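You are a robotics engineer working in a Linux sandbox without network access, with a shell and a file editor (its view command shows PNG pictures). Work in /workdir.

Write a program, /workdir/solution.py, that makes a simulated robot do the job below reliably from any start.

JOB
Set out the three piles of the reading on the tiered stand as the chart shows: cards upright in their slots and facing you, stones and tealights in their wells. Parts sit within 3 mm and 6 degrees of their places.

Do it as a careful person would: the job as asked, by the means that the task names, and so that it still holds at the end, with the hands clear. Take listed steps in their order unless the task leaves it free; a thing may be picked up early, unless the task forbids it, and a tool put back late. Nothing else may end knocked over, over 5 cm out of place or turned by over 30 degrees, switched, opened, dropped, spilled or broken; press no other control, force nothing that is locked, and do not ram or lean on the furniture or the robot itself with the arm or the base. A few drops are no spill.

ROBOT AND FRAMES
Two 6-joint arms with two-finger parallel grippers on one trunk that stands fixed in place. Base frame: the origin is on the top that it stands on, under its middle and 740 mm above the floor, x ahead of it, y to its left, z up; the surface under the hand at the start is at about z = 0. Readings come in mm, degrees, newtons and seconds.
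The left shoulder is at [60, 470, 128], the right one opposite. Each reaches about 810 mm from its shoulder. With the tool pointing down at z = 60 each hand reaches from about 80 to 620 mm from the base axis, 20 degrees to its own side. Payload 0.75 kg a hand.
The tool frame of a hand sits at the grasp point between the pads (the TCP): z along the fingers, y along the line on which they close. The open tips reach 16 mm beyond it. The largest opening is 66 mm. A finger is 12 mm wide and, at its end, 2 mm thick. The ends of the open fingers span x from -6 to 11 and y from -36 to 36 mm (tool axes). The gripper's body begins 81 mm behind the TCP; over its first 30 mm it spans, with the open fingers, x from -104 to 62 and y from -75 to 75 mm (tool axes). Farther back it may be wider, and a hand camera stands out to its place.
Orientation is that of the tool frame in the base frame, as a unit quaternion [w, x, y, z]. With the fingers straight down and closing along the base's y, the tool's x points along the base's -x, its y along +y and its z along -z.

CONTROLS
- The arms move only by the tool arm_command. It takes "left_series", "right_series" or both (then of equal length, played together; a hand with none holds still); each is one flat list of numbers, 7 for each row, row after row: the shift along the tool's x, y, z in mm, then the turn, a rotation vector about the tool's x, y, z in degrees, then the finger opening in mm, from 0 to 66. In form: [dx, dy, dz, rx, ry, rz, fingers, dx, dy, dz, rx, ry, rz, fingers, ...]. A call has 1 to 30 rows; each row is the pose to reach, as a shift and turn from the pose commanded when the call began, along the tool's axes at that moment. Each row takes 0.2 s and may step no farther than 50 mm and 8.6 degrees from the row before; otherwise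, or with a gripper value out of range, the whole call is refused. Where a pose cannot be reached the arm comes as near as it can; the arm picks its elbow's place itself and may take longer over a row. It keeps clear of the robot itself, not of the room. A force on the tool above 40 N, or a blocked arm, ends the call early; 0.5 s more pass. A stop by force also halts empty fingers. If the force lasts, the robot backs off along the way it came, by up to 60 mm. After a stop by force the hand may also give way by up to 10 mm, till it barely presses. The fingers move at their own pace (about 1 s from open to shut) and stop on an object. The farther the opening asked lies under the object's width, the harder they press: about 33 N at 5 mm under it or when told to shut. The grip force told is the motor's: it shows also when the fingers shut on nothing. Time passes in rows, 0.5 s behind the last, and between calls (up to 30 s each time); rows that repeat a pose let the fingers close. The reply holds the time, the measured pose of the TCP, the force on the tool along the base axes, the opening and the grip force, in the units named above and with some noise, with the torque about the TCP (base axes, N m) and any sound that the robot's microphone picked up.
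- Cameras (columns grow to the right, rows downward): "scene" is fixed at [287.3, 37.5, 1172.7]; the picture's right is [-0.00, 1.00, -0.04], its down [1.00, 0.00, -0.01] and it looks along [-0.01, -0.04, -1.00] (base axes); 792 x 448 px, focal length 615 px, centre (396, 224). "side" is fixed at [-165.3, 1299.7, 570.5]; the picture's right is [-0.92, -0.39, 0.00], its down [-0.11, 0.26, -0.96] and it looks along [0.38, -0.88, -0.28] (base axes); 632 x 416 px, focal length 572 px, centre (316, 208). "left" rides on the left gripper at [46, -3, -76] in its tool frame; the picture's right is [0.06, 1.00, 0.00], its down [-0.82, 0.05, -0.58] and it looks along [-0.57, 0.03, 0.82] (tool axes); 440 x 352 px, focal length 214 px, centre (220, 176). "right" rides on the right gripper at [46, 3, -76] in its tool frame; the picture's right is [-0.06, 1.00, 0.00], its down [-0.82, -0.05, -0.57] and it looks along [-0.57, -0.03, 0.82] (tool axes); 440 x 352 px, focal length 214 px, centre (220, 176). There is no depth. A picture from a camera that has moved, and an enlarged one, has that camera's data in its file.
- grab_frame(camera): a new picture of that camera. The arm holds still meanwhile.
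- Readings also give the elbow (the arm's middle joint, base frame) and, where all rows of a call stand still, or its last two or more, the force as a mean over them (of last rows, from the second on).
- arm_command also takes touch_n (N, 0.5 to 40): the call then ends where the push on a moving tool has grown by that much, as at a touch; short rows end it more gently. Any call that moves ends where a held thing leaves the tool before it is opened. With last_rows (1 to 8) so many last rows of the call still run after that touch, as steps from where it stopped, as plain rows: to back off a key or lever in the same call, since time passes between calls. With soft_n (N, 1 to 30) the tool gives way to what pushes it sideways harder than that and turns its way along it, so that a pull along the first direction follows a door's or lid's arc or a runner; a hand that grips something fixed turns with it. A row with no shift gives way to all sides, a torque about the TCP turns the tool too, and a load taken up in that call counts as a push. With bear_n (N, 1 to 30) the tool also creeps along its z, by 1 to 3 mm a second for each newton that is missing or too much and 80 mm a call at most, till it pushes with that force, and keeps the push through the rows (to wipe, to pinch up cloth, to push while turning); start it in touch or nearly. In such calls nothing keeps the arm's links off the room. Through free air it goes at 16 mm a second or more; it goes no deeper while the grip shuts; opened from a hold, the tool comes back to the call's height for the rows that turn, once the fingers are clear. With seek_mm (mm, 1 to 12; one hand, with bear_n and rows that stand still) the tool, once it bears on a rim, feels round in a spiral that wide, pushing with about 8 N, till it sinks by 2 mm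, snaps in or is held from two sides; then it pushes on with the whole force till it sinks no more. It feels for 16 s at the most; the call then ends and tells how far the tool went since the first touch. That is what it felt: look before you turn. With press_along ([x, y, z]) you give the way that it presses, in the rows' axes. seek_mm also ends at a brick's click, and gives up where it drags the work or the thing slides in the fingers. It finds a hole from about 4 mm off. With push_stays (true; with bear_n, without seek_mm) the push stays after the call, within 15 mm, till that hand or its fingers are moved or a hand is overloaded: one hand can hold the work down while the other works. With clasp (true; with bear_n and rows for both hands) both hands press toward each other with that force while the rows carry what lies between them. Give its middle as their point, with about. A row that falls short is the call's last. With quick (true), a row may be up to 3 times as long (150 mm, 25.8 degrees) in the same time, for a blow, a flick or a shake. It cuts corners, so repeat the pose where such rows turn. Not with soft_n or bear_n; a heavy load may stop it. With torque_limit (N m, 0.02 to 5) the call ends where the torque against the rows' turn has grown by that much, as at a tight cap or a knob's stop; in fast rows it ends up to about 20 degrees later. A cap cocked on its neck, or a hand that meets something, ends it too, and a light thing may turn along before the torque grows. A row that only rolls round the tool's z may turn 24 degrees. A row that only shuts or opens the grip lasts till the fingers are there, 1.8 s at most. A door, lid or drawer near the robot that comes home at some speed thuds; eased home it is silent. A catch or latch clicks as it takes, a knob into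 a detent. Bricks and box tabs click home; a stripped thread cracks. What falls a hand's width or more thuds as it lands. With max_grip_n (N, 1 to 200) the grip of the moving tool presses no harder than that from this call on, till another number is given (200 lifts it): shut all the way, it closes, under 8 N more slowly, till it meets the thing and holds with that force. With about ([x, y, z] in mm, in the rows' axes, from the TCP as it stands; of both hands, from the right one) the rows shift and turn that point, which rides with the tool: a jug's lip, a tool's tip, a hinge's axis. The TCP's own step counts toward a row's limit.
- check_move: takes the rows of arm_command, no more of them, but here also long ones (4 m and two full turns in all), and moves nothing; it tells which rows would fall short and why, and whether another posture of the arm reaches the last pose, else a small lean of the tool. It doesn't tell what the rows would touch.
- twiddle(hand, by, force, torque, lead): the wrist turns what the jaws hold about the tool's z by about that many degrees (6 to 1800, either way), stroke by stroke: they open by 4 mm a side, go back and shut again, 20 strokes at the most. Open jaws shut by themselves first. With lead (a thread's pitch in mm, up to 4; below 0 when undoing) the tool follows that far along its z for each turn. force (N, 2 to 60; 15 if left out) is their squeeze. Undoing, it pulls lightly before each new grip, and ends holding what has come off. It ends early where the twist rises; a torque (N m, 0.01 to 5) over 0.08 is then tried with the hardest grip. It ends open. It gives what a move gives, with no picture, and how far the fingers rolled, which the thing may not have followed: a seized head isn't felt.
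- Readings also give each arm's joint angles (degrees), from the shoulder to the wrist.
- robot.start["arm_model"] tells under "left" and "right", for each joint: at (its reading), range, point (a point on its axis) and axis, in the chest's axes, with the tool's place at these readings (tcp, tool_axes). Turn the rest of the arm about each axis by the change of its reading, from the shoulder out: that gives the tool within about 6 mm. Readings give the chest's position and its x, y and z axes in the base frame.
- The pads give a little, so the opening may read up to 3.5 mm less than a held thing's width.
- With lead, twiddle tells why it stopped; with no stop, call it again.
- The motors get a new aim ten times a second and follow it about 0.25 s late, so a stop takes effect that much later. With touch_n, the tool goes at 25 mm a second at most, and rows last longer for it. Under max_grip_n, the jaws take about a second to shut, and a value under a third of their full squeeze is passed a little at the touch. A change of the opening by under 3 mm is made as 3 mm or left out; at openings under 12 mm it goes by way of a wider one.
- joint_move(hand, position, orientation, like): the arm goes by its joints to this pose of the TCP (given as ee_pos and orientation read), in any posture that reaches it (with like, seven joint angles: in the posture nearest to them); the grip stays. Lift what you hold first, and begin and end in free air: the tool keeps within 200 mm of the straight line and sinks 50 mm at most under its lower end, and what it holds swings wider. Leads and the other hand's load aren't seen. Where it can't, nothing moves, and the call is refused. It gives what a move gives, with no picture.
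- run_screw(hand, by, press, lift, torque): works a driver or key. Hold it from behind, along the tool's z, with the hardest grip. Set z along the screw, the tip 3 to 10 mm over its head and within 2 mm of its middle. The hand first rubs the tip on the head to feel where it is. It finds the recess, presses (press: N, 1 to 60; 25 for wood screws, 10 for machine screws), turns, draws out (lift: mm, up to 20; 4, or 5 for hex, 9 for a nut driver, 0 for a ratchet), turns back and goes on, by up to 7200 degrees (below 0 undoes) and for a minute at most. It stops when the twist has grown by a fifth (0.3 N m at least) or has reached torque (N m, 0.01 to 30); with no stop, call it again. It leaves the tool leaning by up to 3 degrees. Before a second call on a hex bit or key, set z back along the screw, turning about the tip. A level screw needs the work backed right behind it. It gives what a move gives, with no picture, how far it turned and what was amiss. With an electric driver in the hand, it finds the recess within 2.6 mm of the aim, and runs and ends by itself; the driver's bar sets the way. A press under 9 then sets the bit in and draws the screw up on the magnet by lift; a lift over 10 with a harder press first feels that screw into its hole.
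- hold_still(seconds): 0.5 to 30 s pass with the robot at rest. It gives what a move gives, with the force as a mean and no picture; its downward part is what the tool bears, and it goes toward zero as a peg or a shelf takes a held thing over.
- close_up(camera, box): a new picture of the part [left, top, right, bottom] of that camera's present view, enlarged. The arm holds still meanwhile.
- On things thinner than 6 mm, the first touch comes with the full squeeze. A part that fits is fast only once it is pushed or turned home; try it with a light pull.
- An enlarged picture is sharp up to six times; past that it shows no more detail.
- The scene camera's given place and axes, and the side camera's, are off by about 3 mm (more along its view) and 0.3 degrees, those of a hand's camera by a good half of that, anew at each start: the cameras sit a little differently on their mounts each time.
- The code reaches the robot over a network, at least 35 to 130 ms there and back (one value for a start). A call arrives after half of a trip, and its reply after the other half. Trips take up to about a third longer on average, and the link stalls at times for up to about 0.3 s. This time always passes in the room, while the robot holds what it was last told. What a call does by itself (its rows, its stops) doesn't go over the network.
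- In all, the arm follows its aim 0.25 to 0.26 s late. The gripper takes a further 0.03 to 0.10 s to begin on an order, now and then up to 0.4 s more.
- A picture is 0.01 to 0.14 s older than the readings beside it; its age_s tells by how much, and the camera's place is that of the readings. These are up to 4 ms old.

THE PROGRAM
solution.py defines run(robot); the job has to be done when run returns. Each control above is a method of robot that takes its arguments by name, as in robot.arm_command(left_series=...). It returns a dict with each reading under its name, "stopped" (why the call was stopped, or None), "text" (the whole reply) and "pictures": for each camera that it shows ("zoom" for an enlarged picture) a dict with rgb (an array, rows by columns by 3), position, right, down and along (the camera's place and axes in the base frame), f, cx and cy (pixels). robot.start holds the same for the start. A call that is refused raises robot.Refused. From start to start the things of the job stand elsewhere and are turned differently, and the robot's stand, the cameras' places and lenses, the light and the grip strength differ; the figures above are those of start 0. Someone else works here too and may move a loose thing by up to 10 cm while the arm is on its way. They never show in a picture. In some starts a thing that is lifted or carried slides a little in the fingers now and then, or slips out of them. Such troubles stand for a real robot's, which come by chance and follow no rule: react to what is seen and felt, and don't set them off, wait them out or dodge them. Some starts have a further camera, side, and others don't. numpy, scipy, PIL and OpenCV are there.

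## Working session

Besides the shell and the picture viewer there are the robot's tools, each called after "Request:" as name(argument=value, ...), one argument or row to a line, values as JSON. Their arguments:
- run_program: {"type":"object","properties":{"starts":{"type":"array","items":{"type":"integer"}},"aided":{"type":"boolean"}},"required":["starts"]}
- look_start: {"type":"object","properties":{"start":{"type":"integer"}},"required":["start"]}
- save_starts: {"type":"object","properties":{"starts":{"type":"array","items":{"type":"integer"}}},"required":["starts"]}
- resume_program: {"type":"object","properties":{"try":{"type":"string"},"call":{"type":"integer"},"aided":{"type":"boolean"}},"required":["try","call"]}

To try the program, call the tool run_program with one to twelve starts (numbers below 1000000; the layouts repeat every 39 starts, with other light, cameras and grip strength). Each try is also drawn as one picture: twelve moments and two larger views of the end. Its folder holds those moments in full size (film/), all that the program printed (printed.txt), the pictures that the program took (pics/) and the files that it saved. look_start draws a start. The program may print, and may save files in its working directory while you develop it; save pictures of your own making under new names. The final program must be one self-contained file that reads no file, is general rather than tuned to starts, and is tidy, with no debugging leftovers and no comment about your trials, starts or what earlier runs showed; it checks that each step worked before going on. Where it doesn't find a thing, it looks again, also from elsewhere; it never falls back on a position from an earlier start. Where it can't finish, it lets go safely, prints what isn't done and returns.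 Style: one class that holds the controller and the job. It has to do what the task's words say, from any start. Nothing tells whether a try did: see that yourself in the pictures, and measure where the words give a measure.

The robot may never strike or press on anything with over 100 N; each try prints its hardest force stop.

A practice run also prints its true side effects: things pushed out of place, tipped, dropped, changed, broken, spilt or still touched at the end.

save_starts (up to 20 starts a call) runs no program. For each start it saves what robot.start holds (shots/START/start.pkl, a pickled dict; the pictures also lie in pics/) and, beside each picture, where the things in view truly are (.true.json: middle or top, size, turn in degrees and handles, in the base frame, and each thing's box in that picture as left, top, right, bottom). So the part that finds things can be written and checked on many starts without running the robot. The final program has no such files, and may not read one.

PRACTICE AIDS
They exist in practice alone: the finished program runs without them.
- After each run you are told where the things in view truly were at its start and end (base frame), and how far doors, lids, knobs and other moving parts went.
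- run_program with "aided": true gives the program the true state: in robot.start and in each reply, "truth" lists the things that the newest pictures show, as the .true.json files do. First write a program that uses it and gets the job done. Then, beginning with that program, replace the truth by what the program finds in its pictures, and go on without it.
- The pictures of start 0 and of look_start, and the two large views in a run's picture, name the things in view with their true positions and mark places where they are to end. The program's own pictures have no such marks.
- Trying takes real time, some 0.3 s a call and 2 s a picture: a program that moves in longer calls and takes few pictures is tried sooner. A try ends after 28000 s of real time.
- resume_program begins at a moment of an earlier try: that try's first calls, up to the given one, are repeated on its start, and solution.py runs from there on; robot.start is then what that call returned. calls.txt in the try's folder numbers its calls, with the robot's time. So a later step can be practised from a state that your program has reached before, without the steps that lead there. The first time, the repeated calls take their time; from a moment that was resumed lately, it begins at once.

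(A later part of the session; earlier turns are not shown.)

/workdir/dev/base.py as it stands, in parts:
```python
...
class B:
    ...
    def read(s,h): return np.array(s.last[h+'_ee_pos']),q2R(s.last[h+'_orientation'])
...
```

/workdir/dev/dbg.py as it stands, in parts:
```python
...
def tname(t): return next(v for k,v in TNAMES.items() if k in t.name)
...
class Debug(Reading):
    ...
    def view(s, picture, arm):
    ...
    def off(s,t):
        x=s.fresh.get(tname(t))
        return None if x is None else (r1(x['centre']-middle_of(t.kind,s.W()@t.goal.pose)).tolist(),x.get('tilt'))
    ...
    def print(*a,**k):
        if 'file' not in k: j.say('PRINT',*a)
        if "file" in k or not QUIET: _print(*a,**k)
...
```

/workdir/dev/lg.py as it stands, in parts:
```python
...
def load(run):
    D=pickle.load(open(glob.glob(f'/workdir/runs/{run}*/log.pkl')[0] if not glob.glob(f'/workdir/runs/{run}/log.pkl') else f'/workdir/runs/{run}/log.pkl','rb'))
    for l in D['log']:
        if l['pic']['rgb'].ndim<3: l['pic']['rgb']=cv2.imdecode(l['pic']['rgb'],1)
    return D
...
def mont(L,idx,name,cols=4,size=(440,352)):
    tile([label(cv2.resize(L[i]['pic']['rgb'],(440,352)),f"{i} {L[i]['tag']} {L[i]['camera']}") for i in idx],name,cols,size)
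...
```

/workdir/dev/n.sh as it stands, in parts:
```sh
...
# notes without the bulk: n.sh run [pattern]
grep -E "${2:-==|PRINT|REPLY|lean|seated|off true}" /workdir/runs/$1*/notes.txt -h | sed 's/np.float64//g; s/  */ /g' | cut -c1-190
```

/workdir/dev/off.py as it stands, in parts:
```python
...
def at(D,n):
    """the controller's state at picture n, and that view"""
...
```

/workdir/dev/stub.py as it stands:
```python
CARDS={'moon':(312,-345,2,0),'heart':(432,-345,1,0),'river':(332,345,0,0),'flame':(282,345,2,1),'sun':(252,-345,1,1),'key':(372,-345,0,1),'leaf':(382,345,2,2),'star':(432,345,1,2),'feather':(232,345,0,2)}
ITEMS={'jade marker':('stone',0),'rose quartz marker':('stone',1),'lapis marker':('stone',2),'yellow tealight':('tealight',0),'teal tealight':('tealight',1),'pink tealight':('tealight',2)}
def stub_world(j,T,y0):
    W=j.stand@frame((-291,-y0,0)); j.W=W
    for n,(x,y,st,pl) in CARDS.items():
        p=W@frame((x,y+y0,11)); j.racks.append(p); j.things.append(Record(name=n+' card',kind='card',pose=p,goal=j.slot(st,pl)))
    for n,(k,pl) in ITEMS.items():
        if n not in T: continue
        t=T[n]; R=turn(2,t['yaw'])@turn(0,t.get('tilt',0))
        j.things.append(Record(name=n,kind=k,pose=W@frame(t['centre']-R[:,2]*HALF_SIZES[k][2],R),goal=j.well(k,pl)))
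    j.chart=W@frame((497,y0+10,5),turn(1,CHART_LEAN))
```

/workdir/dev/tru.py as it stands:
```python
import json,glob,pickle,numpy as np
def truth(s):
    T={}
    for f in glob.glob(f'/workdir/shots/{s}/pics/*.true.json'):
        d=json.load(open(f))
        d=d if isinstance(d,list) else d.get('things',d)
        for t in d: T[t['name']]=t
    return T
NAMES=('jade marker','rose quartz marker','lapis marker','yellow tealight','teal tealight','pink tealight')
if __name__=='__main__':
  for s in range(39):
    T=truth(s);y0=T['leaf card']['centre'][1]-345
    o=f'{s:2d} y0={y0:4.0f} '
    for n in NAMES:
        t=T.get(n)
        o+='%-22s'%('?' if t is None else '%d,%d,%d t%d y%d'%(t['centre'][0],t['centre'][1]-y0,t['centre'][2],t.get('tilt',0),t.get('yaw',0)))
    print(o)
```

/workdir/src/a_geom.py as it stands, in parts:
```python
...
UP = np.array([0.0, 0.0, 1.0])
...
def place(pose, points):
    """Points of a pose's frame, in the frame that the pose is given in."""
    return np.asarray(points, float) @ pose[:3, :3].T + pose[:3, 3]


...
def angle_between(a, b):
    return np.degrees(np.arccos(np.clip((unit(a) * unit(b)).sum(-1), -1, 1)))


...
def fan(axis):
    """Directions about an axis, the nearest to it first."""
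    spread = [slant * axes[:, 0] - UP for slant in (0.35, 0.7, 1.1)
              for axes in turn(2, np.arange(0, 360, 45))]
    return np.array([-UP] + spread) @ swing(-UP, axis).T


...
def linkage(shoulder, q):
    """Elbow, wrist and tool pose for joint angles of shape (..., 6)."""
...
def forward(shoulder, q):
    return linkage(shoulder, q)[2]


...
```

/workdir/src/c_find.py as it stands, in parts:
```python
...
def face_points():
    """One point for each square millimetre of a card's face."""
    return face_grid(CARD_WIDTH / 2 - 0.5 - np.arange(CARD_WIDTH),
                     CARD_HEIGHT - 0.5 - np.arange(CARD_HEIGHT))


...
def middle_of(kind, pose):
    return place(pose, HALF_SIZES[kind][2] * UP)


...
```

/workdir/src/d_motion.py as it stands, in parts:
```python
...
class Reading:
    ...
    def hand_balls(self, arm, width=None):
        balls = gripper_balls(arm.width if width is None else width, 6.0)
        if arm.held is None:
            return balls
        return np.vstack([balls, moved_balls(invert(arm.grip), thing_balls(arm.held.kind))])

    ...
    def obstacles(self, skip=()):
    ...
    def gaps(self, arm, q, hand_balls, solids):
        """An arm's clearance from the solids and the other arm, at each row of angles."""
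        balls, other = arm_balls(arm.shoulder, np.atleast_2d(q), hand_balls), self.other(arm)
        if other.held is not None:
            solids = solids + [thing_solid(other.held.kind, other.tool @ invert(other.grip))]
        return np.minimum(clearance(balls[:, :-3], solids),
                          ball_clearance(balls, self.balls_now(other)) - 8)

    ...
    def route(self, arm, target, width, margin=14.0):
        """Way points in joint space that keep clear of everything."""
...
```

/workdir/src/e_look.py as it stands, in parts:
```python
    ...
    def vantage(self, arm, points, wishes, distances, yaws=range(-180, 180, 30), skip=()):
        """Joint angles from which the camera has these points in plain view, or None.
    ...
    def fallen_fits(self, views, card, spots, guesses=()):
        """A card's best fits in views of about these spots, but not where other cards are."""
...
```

```bash
cd /workdir && cat src/e_look.py
```

```text
    # ---- looking

    def view(self, picture, arm):
        pose = self.camera_pose(arm, arm.error, arm.read_q) if arm else self.scene_pose
        balls = [arm_balls(a.shoulder, a.q[None], gripper_balls(a.width))[0] for a in self.arms]
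        view = make_view(picture, given_pose(picture) if pose is None else pose, np.vstack(balls))
        view.camera = arm.name if arm else "scene"
        return view

    def look(self, arm=None):
        """A picture from an arm's camera, or else from the scene camera."""
        camera = arm.name if arm else "scene"
        return self.view(self.robot.grab_frame(camera=camera)["pictures"][camera], arm)

    def zoom(self, arm, points, most=6.0):
        """An enlarged picture of the part of a camera's view that holds these points."""
        camera = arm.name if arm else "scene"
        whole = self.view(self.robot.start["pictures"][camera], arm)
        pixels = np.clip(project(whole, np.asarray(points, float)), 0, whole.size)
        scale = np.clip((np.ptp(pixels, axis=0) / whole.size).max(), 1 / most, 1)
        size = np.ceil(scale * whole.size / 2) * 2
        corner = np.clip((pixels.min(0) + pixels.max(0) - size) // 2, 0, whole.size - size)
        box = np.r_[corner, corner + size].astype(int).tolist()
        view = self.view(self.robot.close_up(camera=camera, box=box)["pictures"]["zoom"], arm)
        view.zoom = view.f / whole.f
        return view

    def vantage(self, arm, points, wishes, distances, yaws=range(-180, 180, 30), skip=()):
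        """Joint angles from which the camera has these points in plain view, or None.

        wishes are directions to look in and distances how far off, the best first.
        """
        points = np.atleast_2d(points)
        rank, distance, yaw, aim = [a.ravel() for a in np.meshgrid(
            range(len(wishes)), np.array(distances, float), yaws, range(len(SIGHTS)))]
        sight = unit(wishes)[rank]
        axes = pointing_down(yaw)
        axes = swing((axes @ SIGHTS[aim, :, None])[..., 0], sight) @ axes
        eyes = (points.min(0) + points.max(0)) / 2 - distance[:, None] * sight
        tools = frame(eyes - axes @ arm.mount[:3, 3], axes)
        q = inverse(arm.shoulder, tools)
        cost = (np.minimum(0.4 * rank, 0.8 + 0.1 * rank) + np.abs(distance - distances[0]) / 80
                + np.linalg.norm((q - arm.q) * TRAVEL, axis=1) / 700 + 0.3 * aim
                + np.maximum(0, 45 - q[:, 2]) / 30)
        usable = np.flatnonzero(in_range(q))
        if len(usable):
            gaps = self.gaps(arm, q[usable], self.hand_balls(arm, WIDEST), self.obstacles())
            usable = usable[gaps > 16]
        view = self.view(self.robot.start["pictures"][arm.name], arm)
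        blockers, others = self.blockers(skip), self.balls_now(self.other(arm))
        own, best = gripper_balls(WIDEST), (np.inf, None)
        for i in usable[np.argsort(cost[usable])]:
            if cost[i] > best[0]:
                break
            view.pose = tools[i] @ arm.mount
            view.balls = np.vstack([others, moved_balls(tools[i], own)])
            missed = 1 - (seen(view, points, blockers) & in_picture(view, points, 12)).mean()
            if missed < 0.7 and cost[i] + 12 * missed < best[0]:
                best = cost[i] + 12 * missed, q[i]
        return best[1]

    def face(self, arm, points, wishes, distances, **options):
        """Bring an arm's camera to where it sees these points; False if there is no way."""
        q = self.vantage(arm, points, wishes, distances, **options)
        if q is not None:
            self.travel(arm, q, WIDEST)
        return q is not None

    def ahead(self, *directions):
        """Directions of the stand's frame, in the base frame."""
        return np.array(directions, float) @ self.stand[:3, :3].T

    # ---- calibration

    def steady(self, view, doubt=0.25, also=()):
        """Correct a view's camera pose by what it shows of the stand."""
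        fit = resect(view, moved_edges(self.stand, stand_edges()), self.blockers() + list(also),
                     doubt)
        self.fitted("stand", view, None, fit)
        if fit.count >= 12 and fit.share > 0.45:
            view.pose = fit.pose
        return fit

    def sight_stand(self, arm):
        """Find the stand in the arm's picture and refine what is known of the arm."""
        view = self.look(arm)
        fit = self.steady(view, (7.5, 3, 3, 1.5, 1)[min(len(arm.sightings), 4)])
        if fit.count < 50 or fit.share < 0.5:
            return None
        slack = np.diag(np.square([0.2] * 3 + [0.05] * 3))
        spread = np.linalg.inv(fit.information / 2 + 1e-6 * np.eye(6)) + slack
        arm.sightings.append(Record(read_q=arm.read_q, pose=fit.pose,
                                    weight=np.linalg.cholesky(np.linalg.inv(spread)).T))

        def misses(error):
            parts = [s.weight @ difference(s.pose, self.camera_pose(arm, error, s.read_q))
                     for s in arm.sightings]
            return np.concatenate([part / (1 + part @ part / 40) ** 0.25 for part in parts]
                                  + [error / UNKNOWNS])

        before = arm.q
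        arm.error = least_squares(misses, arm.error, x_scale=UNKNOWNS, max_nfev=25).x
        self.correct(arm)
        arm.goal = arm.goal + arm.q - before
        return view

    def calibrate(self, arm):
        """Look at the stand from many postures, to learn where the arm truly is."""
        side, views = arm.side, []
        forth, across = self.ahead((1, 0, 0), (0, -side, 0))
        postures = [((-10, 60), 0.2 * across, 330, 0), ((0, 110), 0.1 * across, 270, -80),
                    ((0, 110), 0.3 * across, 270, 80), ((0, -60), 0.9 * across, 280, 90),
                    ((0, -20), 0.6 * across, 260, -90), ((0, 60), 0.7 * forth, 270, 0),
                    ((-30, 130), -0.3 * forth, 260, -30), ((-20, -90), 1.3 * across, 260, -90)]
        for attempt in range(2):
            for (x, y), slant, distance, yaw in postures:
                wishes = [slant + more * across - UP for more in (0, 0.2, 0.45, 0.8)]
                if self.face(arm, place(self.stand, (x, side * y, 70)), wishes,
                             distance + 25 * attempt + np.array([0, 30, 60]), yaws=[side * yaw]):
                    views.append(self.sight_stand(arm))
            views = [view for view in views if view is not None]
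            if len(views) >= 6:
                break
        if len(views) < 4:
            raise Trouble(f"the {arm.name} camera cannot make out the stand")
        self.learn_grey(views)

    def learn_grey(self, views):
        """Take a camera's colour cast from the grey mat."""
        points = plan_grid(np.arange(-108, 150, 8.0), np.arange(-280, 280, 8.0), MAT_TOP)
        points, solids = place(self.stand, points.reshape(-1, 3)), stand_solids(self.stand)
        points = points[clearance(np.c_[points, np.full(len(points), 6.0)][:, None], solids) > 0]
        self.greys[views[0].camera] = hue(np.vstack(
            [colours_at(view, points)[seen(view, points, solids)] for view in views]))

    # ---- the survey

    def survey(self):
        """Find the stand and the chart, read the chart, and find the cards and parts."""
        for arm in self.arms:
            self.anchor(arm, 30.0)
        for arm in self.arms:
            self.park(arm)
            self.set_fingers(arm, 0.0)
            arm.idle_squeeze = arm.squeeze
            self.set_fingers(arm, WIDEST)
        self.find_furniture()
        for arm in self.arms:
            self.calibrate(arm)
            if not self.things:
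                self.read_chart(arm)
            if self.things:
                self.find_cards(arm, arm.side, 0)
            self.park(arm)
        if not self.things:
            raise Trouble("the chart cannot be read")
        for attempt in range(4):
            for arm in self.arms:
                if self.missing(cards=True):
                    self.find_cards(arm, arm.side if attempt < 3 else -arm.side, attempt)
                    self.park(arm)
        self.surveyed = True
        self.find_parts()

    def missing(self, cards):
        return [thing for thing in self.things
                if thing.pose is None and (thing.kind == "card") == cards]

    def find_furniture(self):
        for attempt in range(3):
            view = self.look()
            stand, fit = find_stand(view)
            view.pose = stand @ invert(fit.pose) @ view.pose
            chart = find_chart(view, stand)
            if fit.share > 0.55 and chart.share > 0.5:
                self.stand = self.mat = stand
                self.chart, self.scene_pose = chart.pose, view.pose
                self.learn_grey([view])
                closer = self.fit_stand()
                if closer is not None:
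                    self.scene_pose = stand @ invert(closer) @ view.pose
                return
            for arm in self.arms:
                self.travel(arm, arm.q + [6 * arm.side, -8, 0, 0, 0, 0])
        raise Trouble("the stand or the chart is not to be seen")

    def fit_stand(self):
        """The stand's pose in an enlarged picture from the scene camera, or None."""
        view = self.zoom(None, place(self.stand, box_corners((0, 0, 50), (112, 192, 0))))
        fit = fit_edges([view], stand_edges(), self.stand, (6, 6, 0.01, 0.01, 0.01, 2),
                        view.zoom * np.array([4, 3, 2, 2]), self.blockers(), 0.7 * view.zoom ** 0.5)
        self.fitted("scene", view, None, fit)
        return fit.pose if fit.count > 120 and fit.share > 0.45 else None

    def follow_stand(self):
        """The stand is loose: see where it is now, with its places and what sits in them."""
        pose = self.fit_stand()
        if pose is None:
            pose, fit = find_stand(self.look())
            if fit.share < 0.6 or fit.count < 150:
                return
        move = pose @ invert(self.stand)
        for thing in self.things:
            thing.goal.pose = move @ thing.goal.pose
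            if thing.pose is not None and self.on_stand(thing.pose[:3, 3]):
                thing.pose = move @ thing.pose
        self.stand = pose

    def read_chart(self, arm):
        """Learn from the chart which card and which parts go where."""
        faces, spots = {}, {}
        for attempt in range(3):
            for piles in ((0, 1, 2),) if attempt == 0 else ((0,), (1,), (2,)):
                if all((step, pile) in faces and (kind, pile) in spots
                       for pile in piles for step in range(3) for kind in WELLS):
                    continue
                ys = [CHART_COLUMNS[pile] + y for pile in piles for y in (24, -24)]
                points = place(self.chart, [(-2, y - 45 * (z < 50), z) for y in ys
                                            for z in (25, 60, 160, 260)])
                wishes = self.ahead(*[(1, -arm.side * k, -0.6 - 0.3 * attempt)
                                      for k in (0.2, 0.4, 0.6, 0.9)])
                if not self.face(arm, points, wishes, (380, 430, 480, 330)):
                    continue
                fit = fit_edges([self.look(arm)], chart_edges(), self.chart, (9, 9, 6, 1, 1, 2),
                                (12, 8, 6, 4, 3, 2), tolerance=1.0)
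                if fit.share > 0.55:
                    self.chart = fit.pose
                    self.read_piles(arm, piles, faces, spots)
        if len(faces) < 9 or len(spots) < 6:
            return
        self.things = [Record(kind="card", name=f"the {STEP_NAMES[step]} card of pile {pile + 1}",
                              face=face, edges=face_edges(face), back_edges=back_edges(),
                              goal=self.slot(step, pile))
                       for (step, pile), face in faces.items()]
        for kind in WELLS:
            names = [key for key in PART_COLOURS if key[1] == kind]
            unlike = [[np.linalg.norm(spots[kind, pile] - PART_COLOURS[key]) for key in names]
                      for pile in range(3)]
            self.things += [Record(kind=kind, colour=names[i][0], goal=self.well(kind, pile),
                                   name=f"the {names[i][0]} {kind} of pile {pile + 1}")
                            for pile, i in zip(*linear_sum_assignment(unlike))]
        for thing in self.things:
            vars(thing).update(pose=None, exact=False, done=False, plumb=True, fallen=False,
                               let_go=0.0, lost_at=self.stand[:3, 3], false_leads=[])

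    def read_piles(self, arm, piles, faces, spots):
        """Add the pictures of some piles' cards and the colours of their parts."""
        views = [self.zoom(arm, place(self.chart, box_corners((0, CHART_COLUMNS[pile] - 22, z),
                                                              (0, 50, half))))
                 for pile in piles for z, half in ((72, 53), (191, 69))]
        fit = fit_chart(views, self.chart)
        for view, pile in product(views, piles if fit.share > 0.6 else ()):
            for step in range(3):
                points = thumbnail_points(fit.pose, step, pile)
                if seen(view, points[::14, ::12].reshape(-1, 3)).all():
                    faces.setdefault((step, pile), sample(view.rgb, project(view, points)))
            for kind, (across, up) in CHART_SPOTS.items():
                y = CHART_COLUMNS[pile]
                ring = place(fit.pose, turn(0, np.arange(0, 360, 30))[:, :, 1] * 6
                             + (0, y + across, up))
                paper = place(fit.pose, [(0, y - 29 + k, up) for k in (-2, 0, 2)])
                if seen(view, np.vstack([ring, paper])).all():
                    spots[kind, pile] = hue(colours_at(view, ring)) - hue(colours_at(view, paper))

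    def find_cards(self, arm, side, attempt):
        """Look for the missing cards in the holders on one side of the stand."""
        middle = self.stand @ frame(((35, -30, 90, 35)[attempt], side * 345, 0))
        points = place(middle, box_corners((0, 0, 135), (115, 55, 18)))
        slants = (0.3, 0.5, 0, -0.3, 0.8) if side == arm.side else (1.0, 1.3, 1.6)
        wishes = self.ahead(*[(1, side * k, -1.3) for k in slants])
        if not self.face(arm, points, wishes, (330, 370, 290, 410, 460)):
            return
        view, cards = self.zoom(arm, points, 1.3), self.missing(cards=True)
        found = find_faces(view, [card.face for card in cards], middle)
        for (score, pose), card in sorted(zip(found, cards), key=lambda pair: -pair[0][0]):
            others = [other.pose for other in self.things if other.pose is not None]
            if score > 0.72 and all(np.linalg.norm((other - pose)[:3, 3] * [1, 0.2, 1]) > 14
                                    for other in others):
                card.pose = pose
        poses = [None if card.pose is None else
                 self.fit_card(view, card, card.pose, (5, 5, 0.5, 0.2, 0.7, 3), 4) for card in cards]
        for card, pose in zip(cards, poses):
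            card.pose, card.exact = pose, pose is not None
            if card.exact:
                self.racks.append(frame(pose[:3, 3], turn(2, heading(pose))))

    def fit_card(self, view, card, pose, spread, reach=8, leans=(0,)):
        """The pose of a card in a view, or None; it is within about spread of this pose."""
        solids, fits = self.blockers([card]), []
        depth = (middle_of("card", pose) - view.pose[:3, 3]) @ view.pose[:3, 2]
        for lean in leans:
            start = nudged(pose, [0, 0, 0, 0, lean, 0])
            _, shift = best_shift(view, moved_edges(start, card.edges), solids, reach)
            fits.append(fit_edges([view], card.edges, pose, spread, (5, 4, 3, 2, 2), solids, 0.9,
                                  start=shifted(start, view.pose[:3, :2] @ shift * depth / view.f)))
        fit = max(fits, key=lambda fit: fit.count)
        self.fitted("card", view, card, fit)
        return fit.pose if fit.share > 0.5 and fit.count >= 20 else None

    def fitted(self, *what):
        pass

    def see_card(self, arm, card):
        """Measure how a card stands where it was last known, from where the arm's camera is."""
        view = self.look(arm)
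        seat, slack = frame(card.pose[:3, 3], turn(2, heading(card.pose))), 3.0
        for step, pile in product(range(3), range(3)):
            slot = self.slot(step, pile).pose
            if np.linalg.norm((seat - slot)[:2, 3]) < 10:
                seat, slack = slot, 0.5
        pose = self.fit_card(view, card, seat, (3, 4, 4, 3, 4, 2), 8, (-4.5, 0, 4.5))
        if pose is not None and abs(pose[2, 3] - seat[2, 3]) < 6 and abs(pose[2, 1]) < 0.04:
            pose = self.fit_card(view, card, seat, (slack, 1.5, 0.5, 0.1, 4, 0.7), 6,
                                 [difference(seat, pose)[4]])
        card.exact = pose is not None
        card.pose = pose if card.exact else card.pose

    def measure_card(self, arm, card):
        """Look at the head of a standing card from close by; whether it is there."""
        self.park(self.other(arm))
        card.exact = False
        points = place(card.pose, [(-3, y, z) for y in (-40, 0, 40) for z in (95, 118, 140)])
        for downs, distances in (((1.4, 2.0, 1.0), (210, 250, 300)), ((0.8, 1.1), (280, 330, 240))):
            wishes = self.ahead(*[(1, -arm.side * across, -down) for down in downs
                                  for across in (0, 0.5, -0.5, 1.0)])
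            if self.face(arm, points, wishes, distances, skip=[card]):
                self.see_card(arm, card)
            if card.exact:
                break
        return card.exact

    # ---- finding a card that has fallen

    def fallen_fits(self, views, card, spots, guesses=()):
        """A card's best fits in views of about these spots, but not where other cards are."""
        self.classify(views[0])
        others = [middle_of("card", other.pose) for other in self.things
                  if other.kind == "card" and other.pose is not None and other is not card]
        guesses = [*guesses] + [pose for spot in spots
                                for pose in guess_fallen(views[0], card, spot)]
        return [fit for fit in fit_fallen(views, card, guesses, self.blockers([card]))
                if fit.count > 60 and fit.share > 0.35
                and -15 < middle_of("card", fit.pose)[2] < 450
                and all(np.linalg.norm(middle_of("card", fit.pose) - other) > 12
                        for other in others)][:3]

    def measure_fallen(self, arm, card):
        """Look at a fallen card from above and twice from close by; whether it is there."""
        for each in self.arms:
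            self.park(each)
        views, fits = [], []
        for camera in (None, arm, arm):
            middle, normal = middle_of("card", card.pose), card.pose[:3, 0]
            if camera is not None:
                points = place(card.pose, face_points()[5::26, 4::22].reshape(-1, 3)) + 4 * UP
                wishes = [wish for wish in fan(-normal * np.sign(normal[2] - 0.2 * normal[0])
                                               - 0.8 * UP)
                          if all(angle_between(wish, middle - view.pose[:3, 3]) > 25
                                 for view in views[:-1])]
                if not self.face(arm, points, wishes, (270, 320, 370), skip=[card]):
                    break
            views.insert(0, self.zoom(camera, box_corners(middle, (85, 85, 30)),
                                      1.5 if camera else 2.5))
            fits = self.fallen_fits(views, card, [middle],
                                    [card.pose] + [fit.pose for fit in fits[1:]])
            if fits and fits[0].share > 0.45:
                card.pose = fits[0].pose
        for fit in fits[:1]: self.fitted("fallen", views[0], card, fit)
        card.exact = bool(fits) and fits[0].share > 0.45 and fits[0].count > 200
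        return card.exact

    def search_card(self, card):
        """Look for a card about where it was lost, then farther off; whether it is found."""
        grid = place(self.mat, plan_grid((-130, 110), range(-440, 441, 220), 0.0).reshape(-1, 3))
        near = card.lost_at * [1, 1, 0]
        spots = sorted(grid, key=lambda spot: np.linalg.norm(spot - near))
        slants = [(0, 0), (0.8, 0), (-0.6, 0.3), (0, 0.9), (0.3, -0.6)]
        leads = []
        for spot, slant in [*product([near], [None] + slants), *product(spots, [None]),
                            *product(spots[:4], slants[:2])]:
            arm, card.pose = self.nearest_arm(frame(spot)), None
            self.park(self.other(arm))
            if slant is None:
                self.park(arm)
                view, heights = self.zoom(None, box_corners(spot + 70 * UP, (180, 180, 0))), [70]
            elif self.face(arm, box_corners(spot + 110 * UP, (50, 50, 0)),
                           fan(self.ahead((slant[0], -arm.side * slant[1], -1))[0]), (340, 390)):
                view, heights = self.look(arm), [40, 110, 165]
            else:
                continue
            for fit in self.fallen_fits([view], card, spot + np.outer(heights, UP))[:1]:
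                self.fitted("lead", view, card, fit)
                if all(np.linalg.norm(difference(lead, fit.pose)) > 15 for lead in leads):
                    card.pose = fit.pose
                    leads.append(fit.pose)
                    if self.measure_fallen(self.nearest_arm(card.pose), card):
                        return True
        card.pose = None
        return False

    def find_card(self, card):
        """Find out where a card is: where it was, in its slot, or fallen."""
        if card.pose is not None and card.fallen:
            if self.measure_fallen(self.nearest_arm(card.pose), card):
                return
        elif card.pose is not None:
            for pose in [card.pose] + [card.goal.pose] * int(self.vacant(card, card.goal)):
                card.pose = pose
                if self.measure_card(self.nearest_arm(pose), card):
                    return
        if not self.search_card(card):
            raise Trouble(f"{card.name} is not to be seen")
        misses = [difference(seat.pose, card.pose) for seat in self.stopovers(card)]
        card.fallen = all(np.linalg.norm(miss[:3]) > 8 or np.linalg.norm(miss[3:]) > 7
                          for miss in misses)

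    # ---- finding the stones and the tealights

    def classify(self, view):
        if not hasattr(view, "classes"):
            covers = [place(card.pose, box_corners((0, 0, 80), (3, 52, 66)))
                      for card in self.things if card.kind == "card" and card.pose is not None]
            covers.append(place(self.chart, box_corners((0, 0, 162), (1, 214, 144))))
            view.classes = colour_classes(view, self.greys[view.camera], covers)

    def blobs(self, view, part):
        self.classify(view)
        return [blob for blob in find_blobs(view, part, self.ground() + stand_solids(self.stand))
                if all(np.linalg.norm(blob.point - lead) > 20 for lead in part.false_leads)]

    def spot_parts(self, view):
        """Give a rough place to each part that is missing or has been moved."""
        for part in self.things:
            if part.kind == "card" or any(part is arm.held for arm in self.arms):
                continue
            blobs = self.blobs(view, part)
            if part.pose is not None:
                middle = middle_of(part.kind, part.pose)
                if any(np.linalg.norm(project(view, middle) - blob.pixel) * np.linalg.norm(
                        middle - view.pose[:3, 3]) / view.f < 12 for blob in blobs):
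                    continue
                gone = seen(view, box_corners(middle + 6 * UP, 6), self.blockers([part])).all()
                blobs = [blob for blob in blobs if gone and blob.flaw < 0.8
                         and np.linalg.norm(blob.point - middle) < 150]
            if blobs and blobs[0].flaw < 1.2:
                part.pose = pose_about(part.kind, blobs[0].point)
                part.exact = part.done = False

    def find_parts(self):
        """Look over the table, from above and then by hand, till no part is missing."""
        self.spot_parts(self.look())
        tour = [(190, 120), (60, 245), (220, 320), (-130, 200), (60, 470), (-150, 30), (170, -20),
                (-60, 450)]
        for (x, y), arm in product(tour, self.arms):
            if not self.missing(cards=False):
                break
            self.park(self.other(arm))
            wishes = self.ahead(*[(a, -arm.side * b, -1) for a, b in
                                  ((0, 0), (0.25, 0), (0, 0.3), (0.3, 0.4), (0.5, 0), (0, 0.8))])
            if self.face(arm, place(self.stand, box_corners((x, arm.side * y, 20), (60, 60, 0))),
                         wishes, (330, 290, 380)):
                self.spot_parts(self.look(arm))

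    def close_views(self, arm, part):
        """Two enlarged views of a part and its neighbours, from well apart."""
        views = []
        for _ in range(3):
            middle = middle_of(part.kind, part.pose)
            wishes = [wish for wish in fan(-UP)
                      if all(angle_between(wish, middle - view.pose[:3, 3]) > 30 for view in views)]
            if len(views) == 2 or not self.face(arm, box_corners(middle + 4 * UP, 9), wishes,
                                                (200, 240, 290), skip=[part]):
                break
            view = self.zoom(arm, box_corners(middle, (50, 50, 10)), 2.3)
            if self.on_stand(middle):
                self.steady(view, 0.4)
            self.spot_parts(view)
            if self.blob_at(view, part, part.pose) is None:
                self.spot_parts(self.look(arm))
            else:
                views.append(view)
        return views

    def blob_at(self, view, part, pose):
        """The blob in a view that stands for a part at about this pose."""
        middle = middle_of(part.kind, pose)
        pixel, size = project(view, middle), np.linalg.norm(middle - view.pose[:3, 3]) / view.f
        return next((blob for blob in self.blobs(view, part)
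                     if np.linalg.norm(blob.pixel - pixel) * size < 25), None)

    def measure_part(self, part):
        """Find a part's exact pose from close by, and its neighbours' too."""
        middle = middle_of(part.kind, part.pose)
        for arm in sorted(self.arms, key=lambda arm: np.linalg.norm(arm.shoulder - middle)):
            self.park(self.other(arm))
            views = self.close_views(arm, part)
            for other in self.things:
                if other.kind != "card" and other.pose is not None and (
                        other is part or not other.exact):
                    blobs = [self.blob_at(view, other, other.pose) for view in views]
                    blobs = [blob for blob in blobs if blob is not None]
                    if len(blobs) == 2 or (blobs and other is part):
                        fit = fit_part(other.kind, blobs, self.blockers([other]))
                        self.fitted("part", blobs[0].view, other, fit)
                        least = 0.55 if other is part else 0.8
                        if fit.share > least and fit.count >= 48 * least * len(blobs):
                            other.pose, other.exact = self.settled(other, fit.pose, blobs), True
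            if part.exact:
                return
            if views:
                part.false_leads.append(middle_of(part.kind, part.pose))
                break
        part.pose = None
        raise Trouble(f"{part.name} is not where it seemed to be")

    def settled(self, part, pose, blobs):
        """A measured pose, set true on the table or the mat where it nearly is."""
        middle, axis = middle_of(part.kind, pose), pose[:3, 2]
        if self.on_stand(middle):
            return pose
        if angle_between(axis, UP) < 8:
            axis, height = UP, HALF_SIZES[part.kind][2]
        elif part.kind == "stone" and abs(axis[2]) < 0.1:
            axis, height = axis * [1, 1, 0], HALF_SIZES[part.kind][0]
        else:
            return pose
        x, y, z = place(invert(self.mat), middle)
        inside = min(x - MAT_FRONT, MAT_BACK - x, MAT_HALF_WIDTH - abs(y))
        level = MAT_TOP * (inside + z - height > MAT_TOP / 2)
        if z - height > level + 6:
            return pose
        resting = pose_about(part.kind, np.r_[middle[:2], level + height], axis)
        upward = np.abs(resting[2, :3])
        return fit_outline(part.kind, [blob.view for blob in blobs], resting,
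                           np.r_[6 * (1 - upward), 4 * upward] + 0.02, self.blockers([part]),
                           4.5, 0.25).pose

    def on_stand(self, point):
        x, y, _ = place(invert(self.stand), point)
        return STAND_FRONT < x < STAND_BACK and abs(y) < STAND_HALF_WIDTH
```

```bash
cd /workdir && grep -nE "^\[(12[6-9][0-9]|130[0-9]) " runs/026_start13/notes.txt | sed 's/np.float64//g; s/  */ /g' | cut -c1-420; sed -n '1275,1300p' runs/026_start13/calls.txt | cut -c1-200; cat dev/lg.py; cat dev/off.py
```

```text
461:[1260 t=1662 p221] fit card star card right 103 0.24 err [ -86.7 -491.8 17.6] tilt 5.8/17
462:[1262 t=1663 p222] fit card star card right 101 0.26 err [ -92.7 -479.9 11.8] tilt 1.3/17
463:[1264 t=1667 p223] fit lead star card scene 299 0.72 err [ 0.3 -0.5 1.3] tilt 17.3/17
464:[1269 t=1693 p226] fit fallen star card left 931 0.75 err [-1. 0.9 -0.6] tilt 17.1/17
465:[1269 t=1693 p226] == pickup star card left 0.1 w 18.0 pad [ 0. 128.] z [-0.0, -0.29, -0.96] at [422.1 378.5 100.4] tilt 17
466:[1275 t=1720 p229] fit fallen star card left 898 0.72 err [-1.1 0.9 -0.7] tilt 17.1/17
467:[1275 t=1720 p229] == pickup star card left 0.1 w 18.0 pad [ 0. 128.] z [0.0, -0.29, -0.96] at [422. 378.6 100.3] tilt 17
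468:[1278 t=1736 p229] shut 0.0 31.3 idle 25.7
469:[1281 t=1743 p229] REPLY stopped in row 12 (left hand): the held thing left the tool; the commanded pose is now the measured one [] [28.6, 16.2, 0.0, 92.9, 59.7, 97.8, 115.7] [8.0, -28.7, 0.0, 105.1, 0.7, 100.3, 9.0]
470:[1281 t=1743 p229] ANCHOR left [0. 0. 0. 0. 0. 0.]
471:[1282 t=1744 p229] LOST star card tool [312.1 150.7 225.1]
472:[1284 t=1747 p229] ANCHOR right [ 0. -0. -0. -0. 0. 0.]
473:[1285 t=1747 p229] PRINT the left arm was stopped in row 12 (left hand): the held thing left the tool; the commanded pose is now the measured one
474:[1290 t=1772 p231] REPLY stopped in row 13 (left hand): the force on the tool passed its limit at 53 N (the readings are from after the stop); the commanded pose is now the measured one [] [99.0, 5.0, 0.0, 116.6, -63.2, 96.6, 74.3] [8.0, -28.7, 0.0, 105.1, 0.7, 100.3, 8.9]
475:[1290 t=1772 p231] PRINT the left arm was stopped in row 13 (left hand): the force on the tool passed its limit at 53 N (the readings are from after the stop); the commanded pose is now the measured one
476:[1290 t=1772 p231] ANCHOR left [0. 0. 0. 0. 0. 0.]
477:[1296 t=1794 p233] REPLY stopped in row 13 (left hand): the force on the tool passed its limit at 48 N (the readings are from after the stop); the commanded pose is now the measured one [] [98.9, 4.9, 0.0, 116.6, -63.1, 96.6, 74.1] [8.0, -28.7, 0.0, 105.1, 0.7, 100.3, 8.9]
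478:[1296 t=1794 p233] PRINT the left arm was stopped in row 13 (left hand): the force on the tool passed its limit at 48 N (the readings are from after the stop); the commanded pose is now the measured one
479:[1296 t=1794 p233] ANCHOR left [0. 0. 0. 0. 0. 0.]
480:[1302 t=1820 p235] REPLY stopped in row 13 (left hand): the force on the tool passed its limit at 49 N (the readings are from after the stop); the commanded pose is now the measured one [] [99.0, 5.0, 0.0, 116.6, -63.1, 96.7, 74.3] [8.0, -28.7, 0.0, 105.1, 0.7, 100.3, 8.9]
481:[1302 t=1820 p235] PRINT the left arm was stopped in row 13 (left hand): the force on the tool passed its limit at 49 N (the readings are from after the stop); the commanded pose is now the measured one
482:[1302 t=1820 p235] ANCHOR left [0. 0. 0. 0. 0. 0.]
483:[1308 t=1843 p237] REPLY stopped in row 12 (left hand): the force on the tool passed its limit at 52 N (the readings are from after the stop); the commanded pose is now the measured one [] [98.6, 4.8, 0.0, 116.6, -62.7, 96.4, 74.6] [8.0, -28.7, 0.0, 105.1, 0.7, 100.3, 8.9]
484:[1308 t=1843 p237] PRINT the left arm was stopped in row 12 (left hand): the force on the tool passed its limit at 52 N (the readings are from after the stop); the commanded pose is now the measured one
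485:[1308 t=1843 p237] == RESULT star card False
486:[1308 t=1843 p237] == plan heart card right 2.2 goal z [0.0, 0.64, -0.77] at [ 434.2 -339.7 81.9] off [ 107.6 -467.6 -31.1]
487:[1308 t=1843 p237] ANCHOR left [0. 0. 0. 0. 0. 0.]
1275 1731.4 s arm_command
1276 1734.5 s arm_command
1277 1735.7 s arm_command
1278 1736.4 s arm_command
1279 1739.6 s arm_command
1280 1742.7 s arm_command
1281 1743.5 s joint_move
1282 1744.6 s arm_command
1283 1746.6 s arm_command
1284 1747.3 s joint_move
1285 1752.9 s arm_command
1286 1753.0 s close_up
1287 1763.5 s arm_command
1288 1763.5 s close_up
1289 1771.5 s arm_command
1290 1772.2 s joint_move
1291 1776.8 s arm_command
1292 1776.8 s close_up
1293 1786.7 s arm_command
1294 1786.7 s close_up
1295 1794.5 s arm_command
1296 1795.3 s joint_move
1297 1799.8 s arm_command
1298 1799.9 s close_up
1299 1811.1 s arm_command
1300 1811.2 s close_up
import pickle,numpy as np,cv2,glob
def load(run):
    D=pickle.load(open(glob.glob(f'/workdir/runs/{run}*/log.pkl')[0] if not glob.glob(f'/workdir/runs/{run}/log.pkl') else f'/workdir/runs/{run}/log.pkl','rb'))
    for l in D['log']:
        if l['pic']['rgb'].ndim<3: l['pic']['rgb']=cv2.imdecode(l['pic']['rgb'],1)
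    return D
def tile(ims,name,cols=4,size=(440,352)):
    ims=[cv2.resize(np.clip(i,0,255).astype(np.uint8),size,interpolation=cv2.INTER_AREA) if size else np.clip(i,0,255).astype(np.uint8) for i in ims]
    while len(ims)%cols: ims.append(ims[0]*0)
    cv2.imwrite('/workdir/view/'+name,np.vstack([np.hstack(ims[i:i+cols]) for i in range(0,len(ims),cols)])[...,::-1])
def label(im,t): return cv2.putText(np.ascontiguousarray(np.clip(im,0,255).astype(np.uint8)),t,(4,14),0,.45,(255,255,0),1)
def mont(L,idx,name,cols=4,size=(440,352)):
    tile([label(cv2.resize(L[i]['pic']['rgb'],(440,352)),f"{i} {L[i]['tag']} {L[i]['camera']}") for i in idx],name,cols,size)
if __name__=='__main__':
    import sys
    L=load(sys.argv[1])['log']; idx=eval('['+sys.argv[2]+']'); idx=[j for i in idx for j in (i if isinstance(i,range) else [i])]
    c=min(len(idx),int(sys.argv[3]) if len(sys.argv)>3 else 4); mont(L,idx,'m.png',c,(440,352) if c<4 else (330,264))
import sys,pickle,time,glob; sys.path.insert(0,'/workdir/dev')
exec(''.join(open(f).read() for f in sorted(glob.glob('/workdir/src/[a-z]_*.py'))));exec(open('/workdir/dev/stub.py').read())
from tru import truth
from lg import *
np.set_printoptions(suppress=True,precision=2,linewidth=200)
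BE=back_edges()
def offline(s):
    j=Reading(Record(start=pickle.load(open(f'/workdir/shots/{s}/start.pkl','rb'))));T=truth(s);y0=T['leaf card']['centre'][1]-345
    j.stand=j.mat=frame((291,y0,0));stub_world(j,T,y0);j.surveyed=True
    for t in j.things: t.exact=True;t.done=False;t.false_leads=[]
    for a in j.arms: a.q=np.array([-8.0*a.side,-28,105,0,100,-8.0*a.side]);a.goal=a.q;a.tool=forward(a.shoulder,a.q)
    return j
def at(D,n):
    """the controller's state at picture n, and that view"""
    j=Reading(Record(start=D['start']));l=D['log'][n];j.mat=D['stand'];j.stand=l.get('stand',j.mat);j.chart=l['chart'];j.racks=l['racks'];j.greys=D.get('greys',{});j.scene_pose=D.get('scene_pose');j.surveyed=True
    j.things=[]
    for t,u in zip(l['things'],D['things']):
        r=Record(**{**u,**t});r.goal=Record(**u['goal']);r.false_leads=[];r.fallen=False;r.back_edges=BE;j.things.append(r)
    for a,x in zip(j.arms,l['arms']):
        a.error=x['error'];a.read=forward(a.base,x['read_q']);a.width=x['width'];j.correct(a);a.goal=a.q;a.grip=x['grip'];a.held=next((t for t in j.things if t.name==x['held']),None)
    v=make_view(l['pic'],l['pose'],l['balls'].astype(float));v.camera=l['camera'];v.tag=l['tag'];v.l=l;v.truth=l.get('truth');v.zoom=v.f/D['start']['pictures'][v.camera]['f']
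    return j,v
def euler(p): return Rotation.from_matrix(p[:3,:3]).as_euler('ZYX',degrees=True)
def draw(v,P,col=(255,0,0),im=None):
    im=np.clip(v.rgb*1.3,0,255).astype(np.uint8) if im is None else im
    for p in project(v,P): cv2.circle(im,tuple(np.clip(p*4,-9999,9999).round().astype(int).tolist()),3,col,-1,shift=2)
    return im
exec(open('/workdir/dev/dbg.py').read().split('class Debug')[0])
np.set_printoptions(suppress=True,precision=2,linewidth=200)
```

View /workdir/runs/026_start13/film.png

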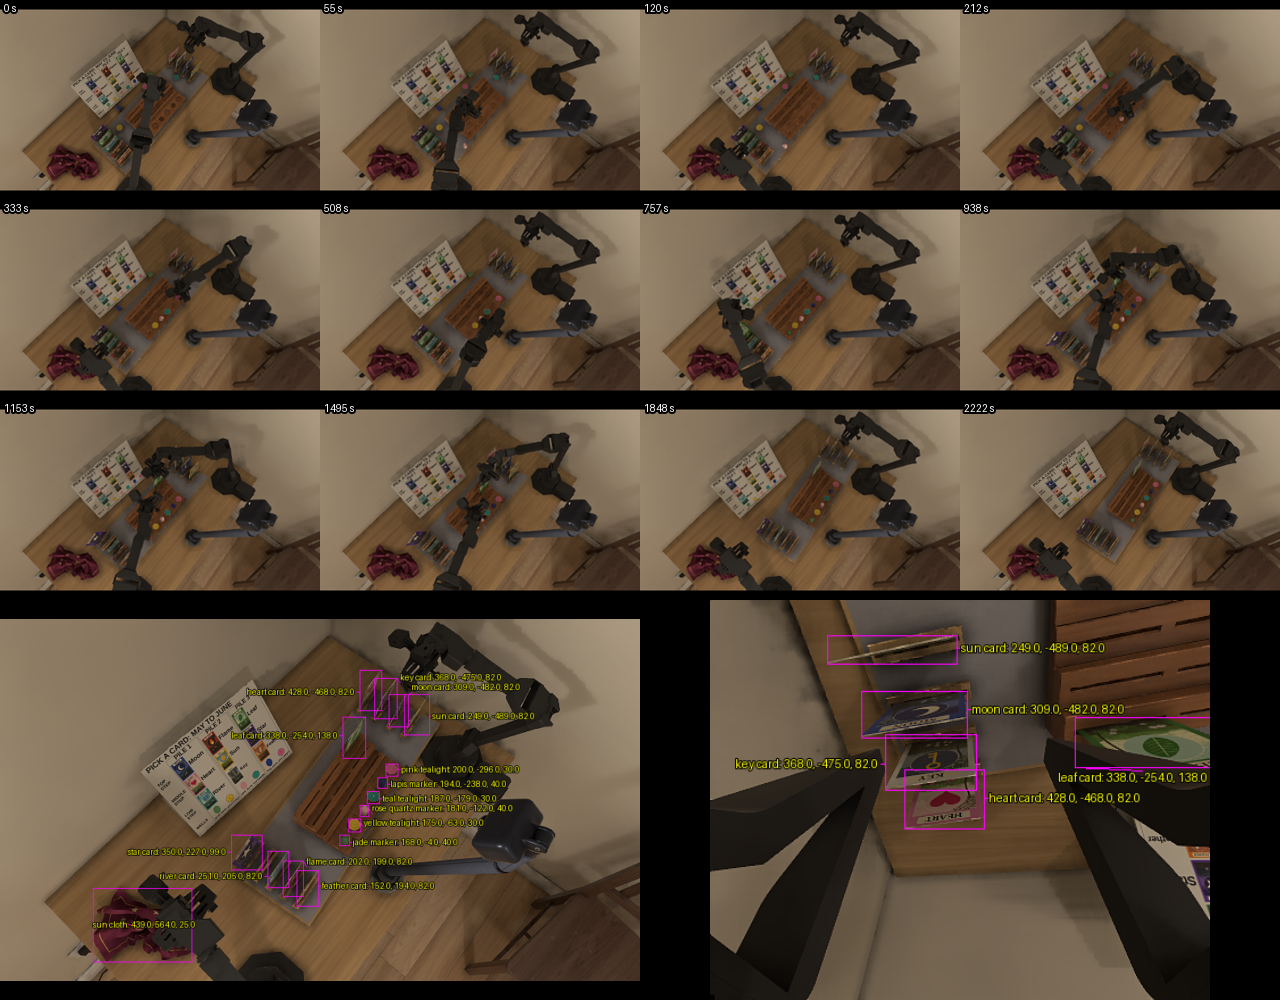

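```bash
cd /workdir && cat > dev/t39.py <<'EOF'
exec(open('/workdir/dev/off.py').read())
D=load('026_start13')
j,v=at(D,231)
a=j.arms[0]
print('read_q at 231',a.read_q)
q=np.array([-99,5,116.6,63.2,96.6,-74.3])
for sg in ([-1,1,1,1,1,1],[-1,1,1,-1,1,-1],[-1,1,1,1,1,-1],[-1,1,1,-1,1,1]):
    q=np.array([99,5,116.6,-63.2,96.6,74.3])*sg
    q2=np.array([28.6,16.2,92.9,59.7,97.8,115.7])*sg
    print(sg,forward(a.base,q)[:3,3],forward(a.base,q)[:3,2],forward(a.base,q2)[:3,3])
mont(D['log'],[226,229,230,231,232,233],'m.png',3)
EOF
python3 dev/t39.py
```

```text
read_q at 231 [-84.69 -14.75 112.3   45.41  84.15 -89.54]
[-1, 1, 1, 1, 1, 1] [-157.95  226.09  200.26] [-0.82  0.47 -0.32] [463.58 444.57 215.7 ]
[-1, 1, 1, -1, 1, -1] [191.91 170.68 200.26] [ 0.93  0.19 -0.32] [300.   144.54 215.7 ]
[-1, 1, 1, 1, 1, -1] [-157.95  226.09  200.26] [-0.82  0.47 -0.32] [463.58 444.57 215.7 ]
[-1, 1, 1, -1, 1, 1] [191.91 170.68 200.26] [ 0.93  0.19 -0.32] [300.   144.54 215.7 ]
```

View /workdir/view/m.png

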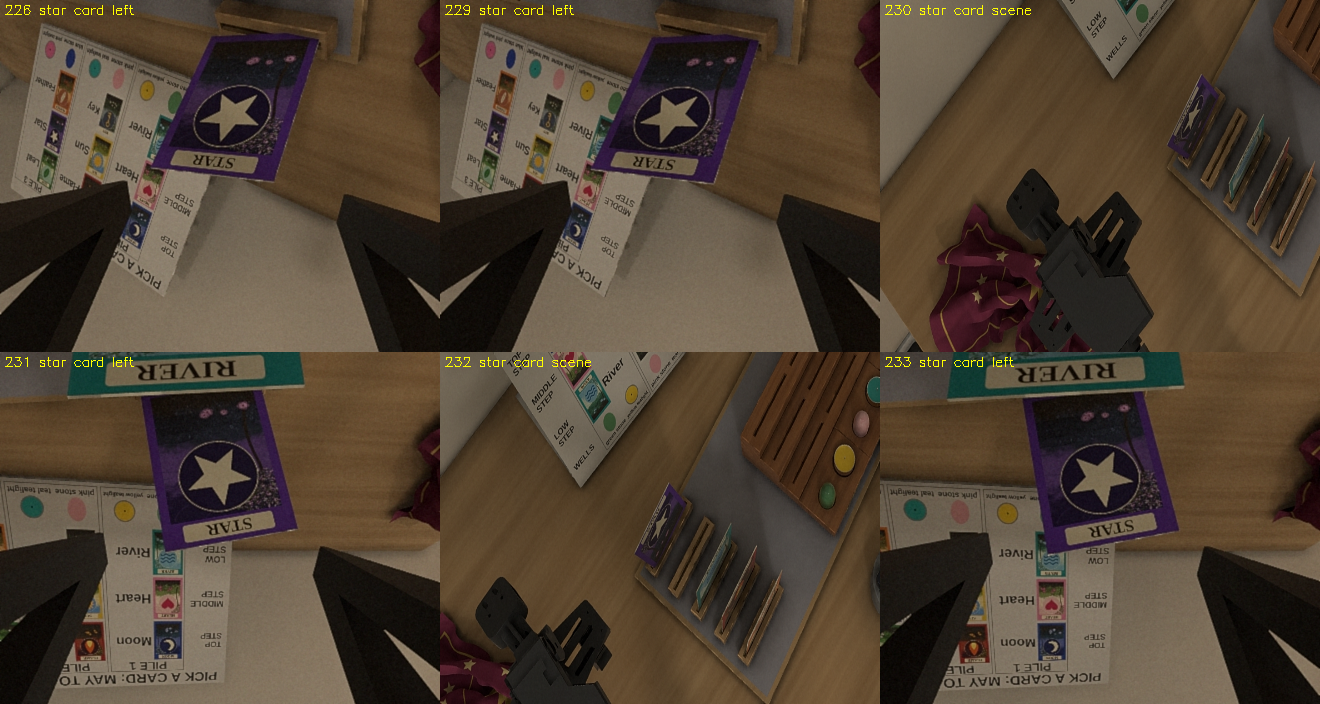

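```bash
cd /workdir && cat > dev/t39.py <<'EOF'
exec(open('/workdir/dev/off.py').read())
D=load('026_start13')
j,v=at(D,231)
_,v0=at(D,230)
a=j.arms[0]
card=next(t for t in j.things if tname(t)=='star card')
print(card.pose)
fits=j.fallen_fits([v,v0],card,[middle_of('card',card.pose)],[card.pose])
card.pose=fits[0].pose if fits else card.pose
print([(f.count,f.share) for f in fits],middle_of('card',card.pose))
middle, normal = middle_of("card", card.pose), card.pose[:3, 0]
points = place(card.pose, face_points()[5::26, 4::22].reshape(-1, 3)) + 4 * UP
wishes = [wish for wish in fan(-normal * np.sign(normal[2] - 0.2 * normal[0]) - 0.8 * UP) if all(angle_between(wish, middle - view.pose[:3, 3]) > 25 for view in [v])]
q=j.vantage(a,points,wishes,(270,320,370),skip=[card]);print(a.q,q)
way=j.route(a,q,66);print(way)
for qq in np.linspace(way[-2],way[-1],6):
    e,w,t=linkage(a.shoulder,qq);print(qq,'wrist',w,'tool',t[:3,3],t[:3,0],j.gaps(a,qq,j.hand_balls(a),j.obstacles()))
print(D['start']['arm_model']['left'])
print(D['start']['chest position'])
EOF
python3 dev/t39.py; ls runs/026_start13/film; python3 - <<'EOF'
import cv2,glob
f=sorted(glob.glob('/workdir/runs/026_start13/film/*'))
print(f[-3:])
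EOF
```

```text
[[  0.99  -0.11  -0.02 356.6 ]
 [  0.11   0.98   0.14 221.38]
 [  0.01  -0.14   0.99  26.8 ]
 [  0.     0.     0.     1.  ]]
[(np.int64(510), np.float64(0.6265356265356266)), (np.int64(509), np.float64(0.6253071253071253)), (np.int64(288), np.float64(0.35555555555555557))] [352.22 230.95  99.93]
[-83.51 -14.47 112.14  42.12  84.85 -89.32] [-105.78   22.1   122.57   64.5   101.66  -63.64]
[[ -83.51  -14.47  112.14   42.12   84.85  -89.32]
 [-105.78   22.1   122.57   64.5   101.66  -63.64]]
[-83.51 -14.47 112.14  42.12  84.85 -89.32] wrist [ 97.61 198.1  392.87] tool [229.97 215.09 244.24] [-0.75  0.02 -0.66] [91.98]
[-87.96  -7.16 114.22  46.6   88.21 -84.18] wrist [ 76.89 168.01 344.52] tool [220.63 207.45 211.54] [-0.69  0.29 -0.66] [78.76]
[-92.41   0.16 116.31  51.07  91.57 -79.04] wrist [ 52.02 147.67 293.56] tool [209.78 201.9  183.69] [-0.6   0.53 -0.6 ] [67.06]
[-96.87   7.47 118.4   55.55  94.93 -73.91] wrist [ 25.04 137.6  241.32] tool [197.52 197.29 160.15] [-0.48  0.74 -0.47] [50.04]
[-101.32   14.78  120.48   60.03   98.3   -68.77] wrist [ -1.98 137.78 189.08] tool [183.67 192.84 140.05] [-0.34  0.89 -0.3 ] [47.11]
[-105.78   22.1   122.57   64.5   101.66  -63.64] wrist [-27.07 147.69 138.1 ] tool [167.87 188.27 122.32] [-0.21  0.97 -0.09] [24.79]
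{'at': [63.84, 46.49, 0.0, 15.01, 0.13, 119.9, 63.41], 'range': [[-175.0, 175.0], [-104.0, 70.0], [0.0, 0.0], [2.0, 178.0], [-175.0, 175.0], [-105.0, 126.0], [-175.0, 175.0]], 'point': [[60.0, 470.0, -48.0], [60.0, 470.0, 0.0], [60.0, 470.0, 0.0], [174.0, 237.9, 163.4], [251.5, 80.1, 258.8], [290.2, 1.3, 306.5], [288.9, 3.4, 201.8]], 'axis': [[0.0, 0.0, -1.0], [0.8976, 0.4408, 0.0], [0.0, 0.0, 0.0], [0.8976, 0.4408, 0.0], [-0.3874, 0.7888, -0.4772], [0.8981, 0.4398, -0.002], [0.0125, -0.0209, 0.9997]], 'slides': [False, False, False, False, False, False, False], 'tcp': [287.8, 5.4, 106.9], 'tool_axes': [[-0.9999, 0.0079, 0.0119], [0.0081, 0.9998, 0.0208], [-0.0117, 0.0209, -0.9997]]}
[0.0, 0.0, 128.0]
00_0s.png
01_55s.png
02_120s.png
03_212s.png
04_333s.png
05_508s.png
06_757s.png
07_938s.png
08_1153s.png
09_1495s.png
10_1848s.png
11_2222s.png
['/workdir/runs/026_start13/film/09_1495s.png', '/workdir/runs/026_start13/film/10_1848s.png', '/workdir/runs/026_start13/film/11_2222s.png']
```

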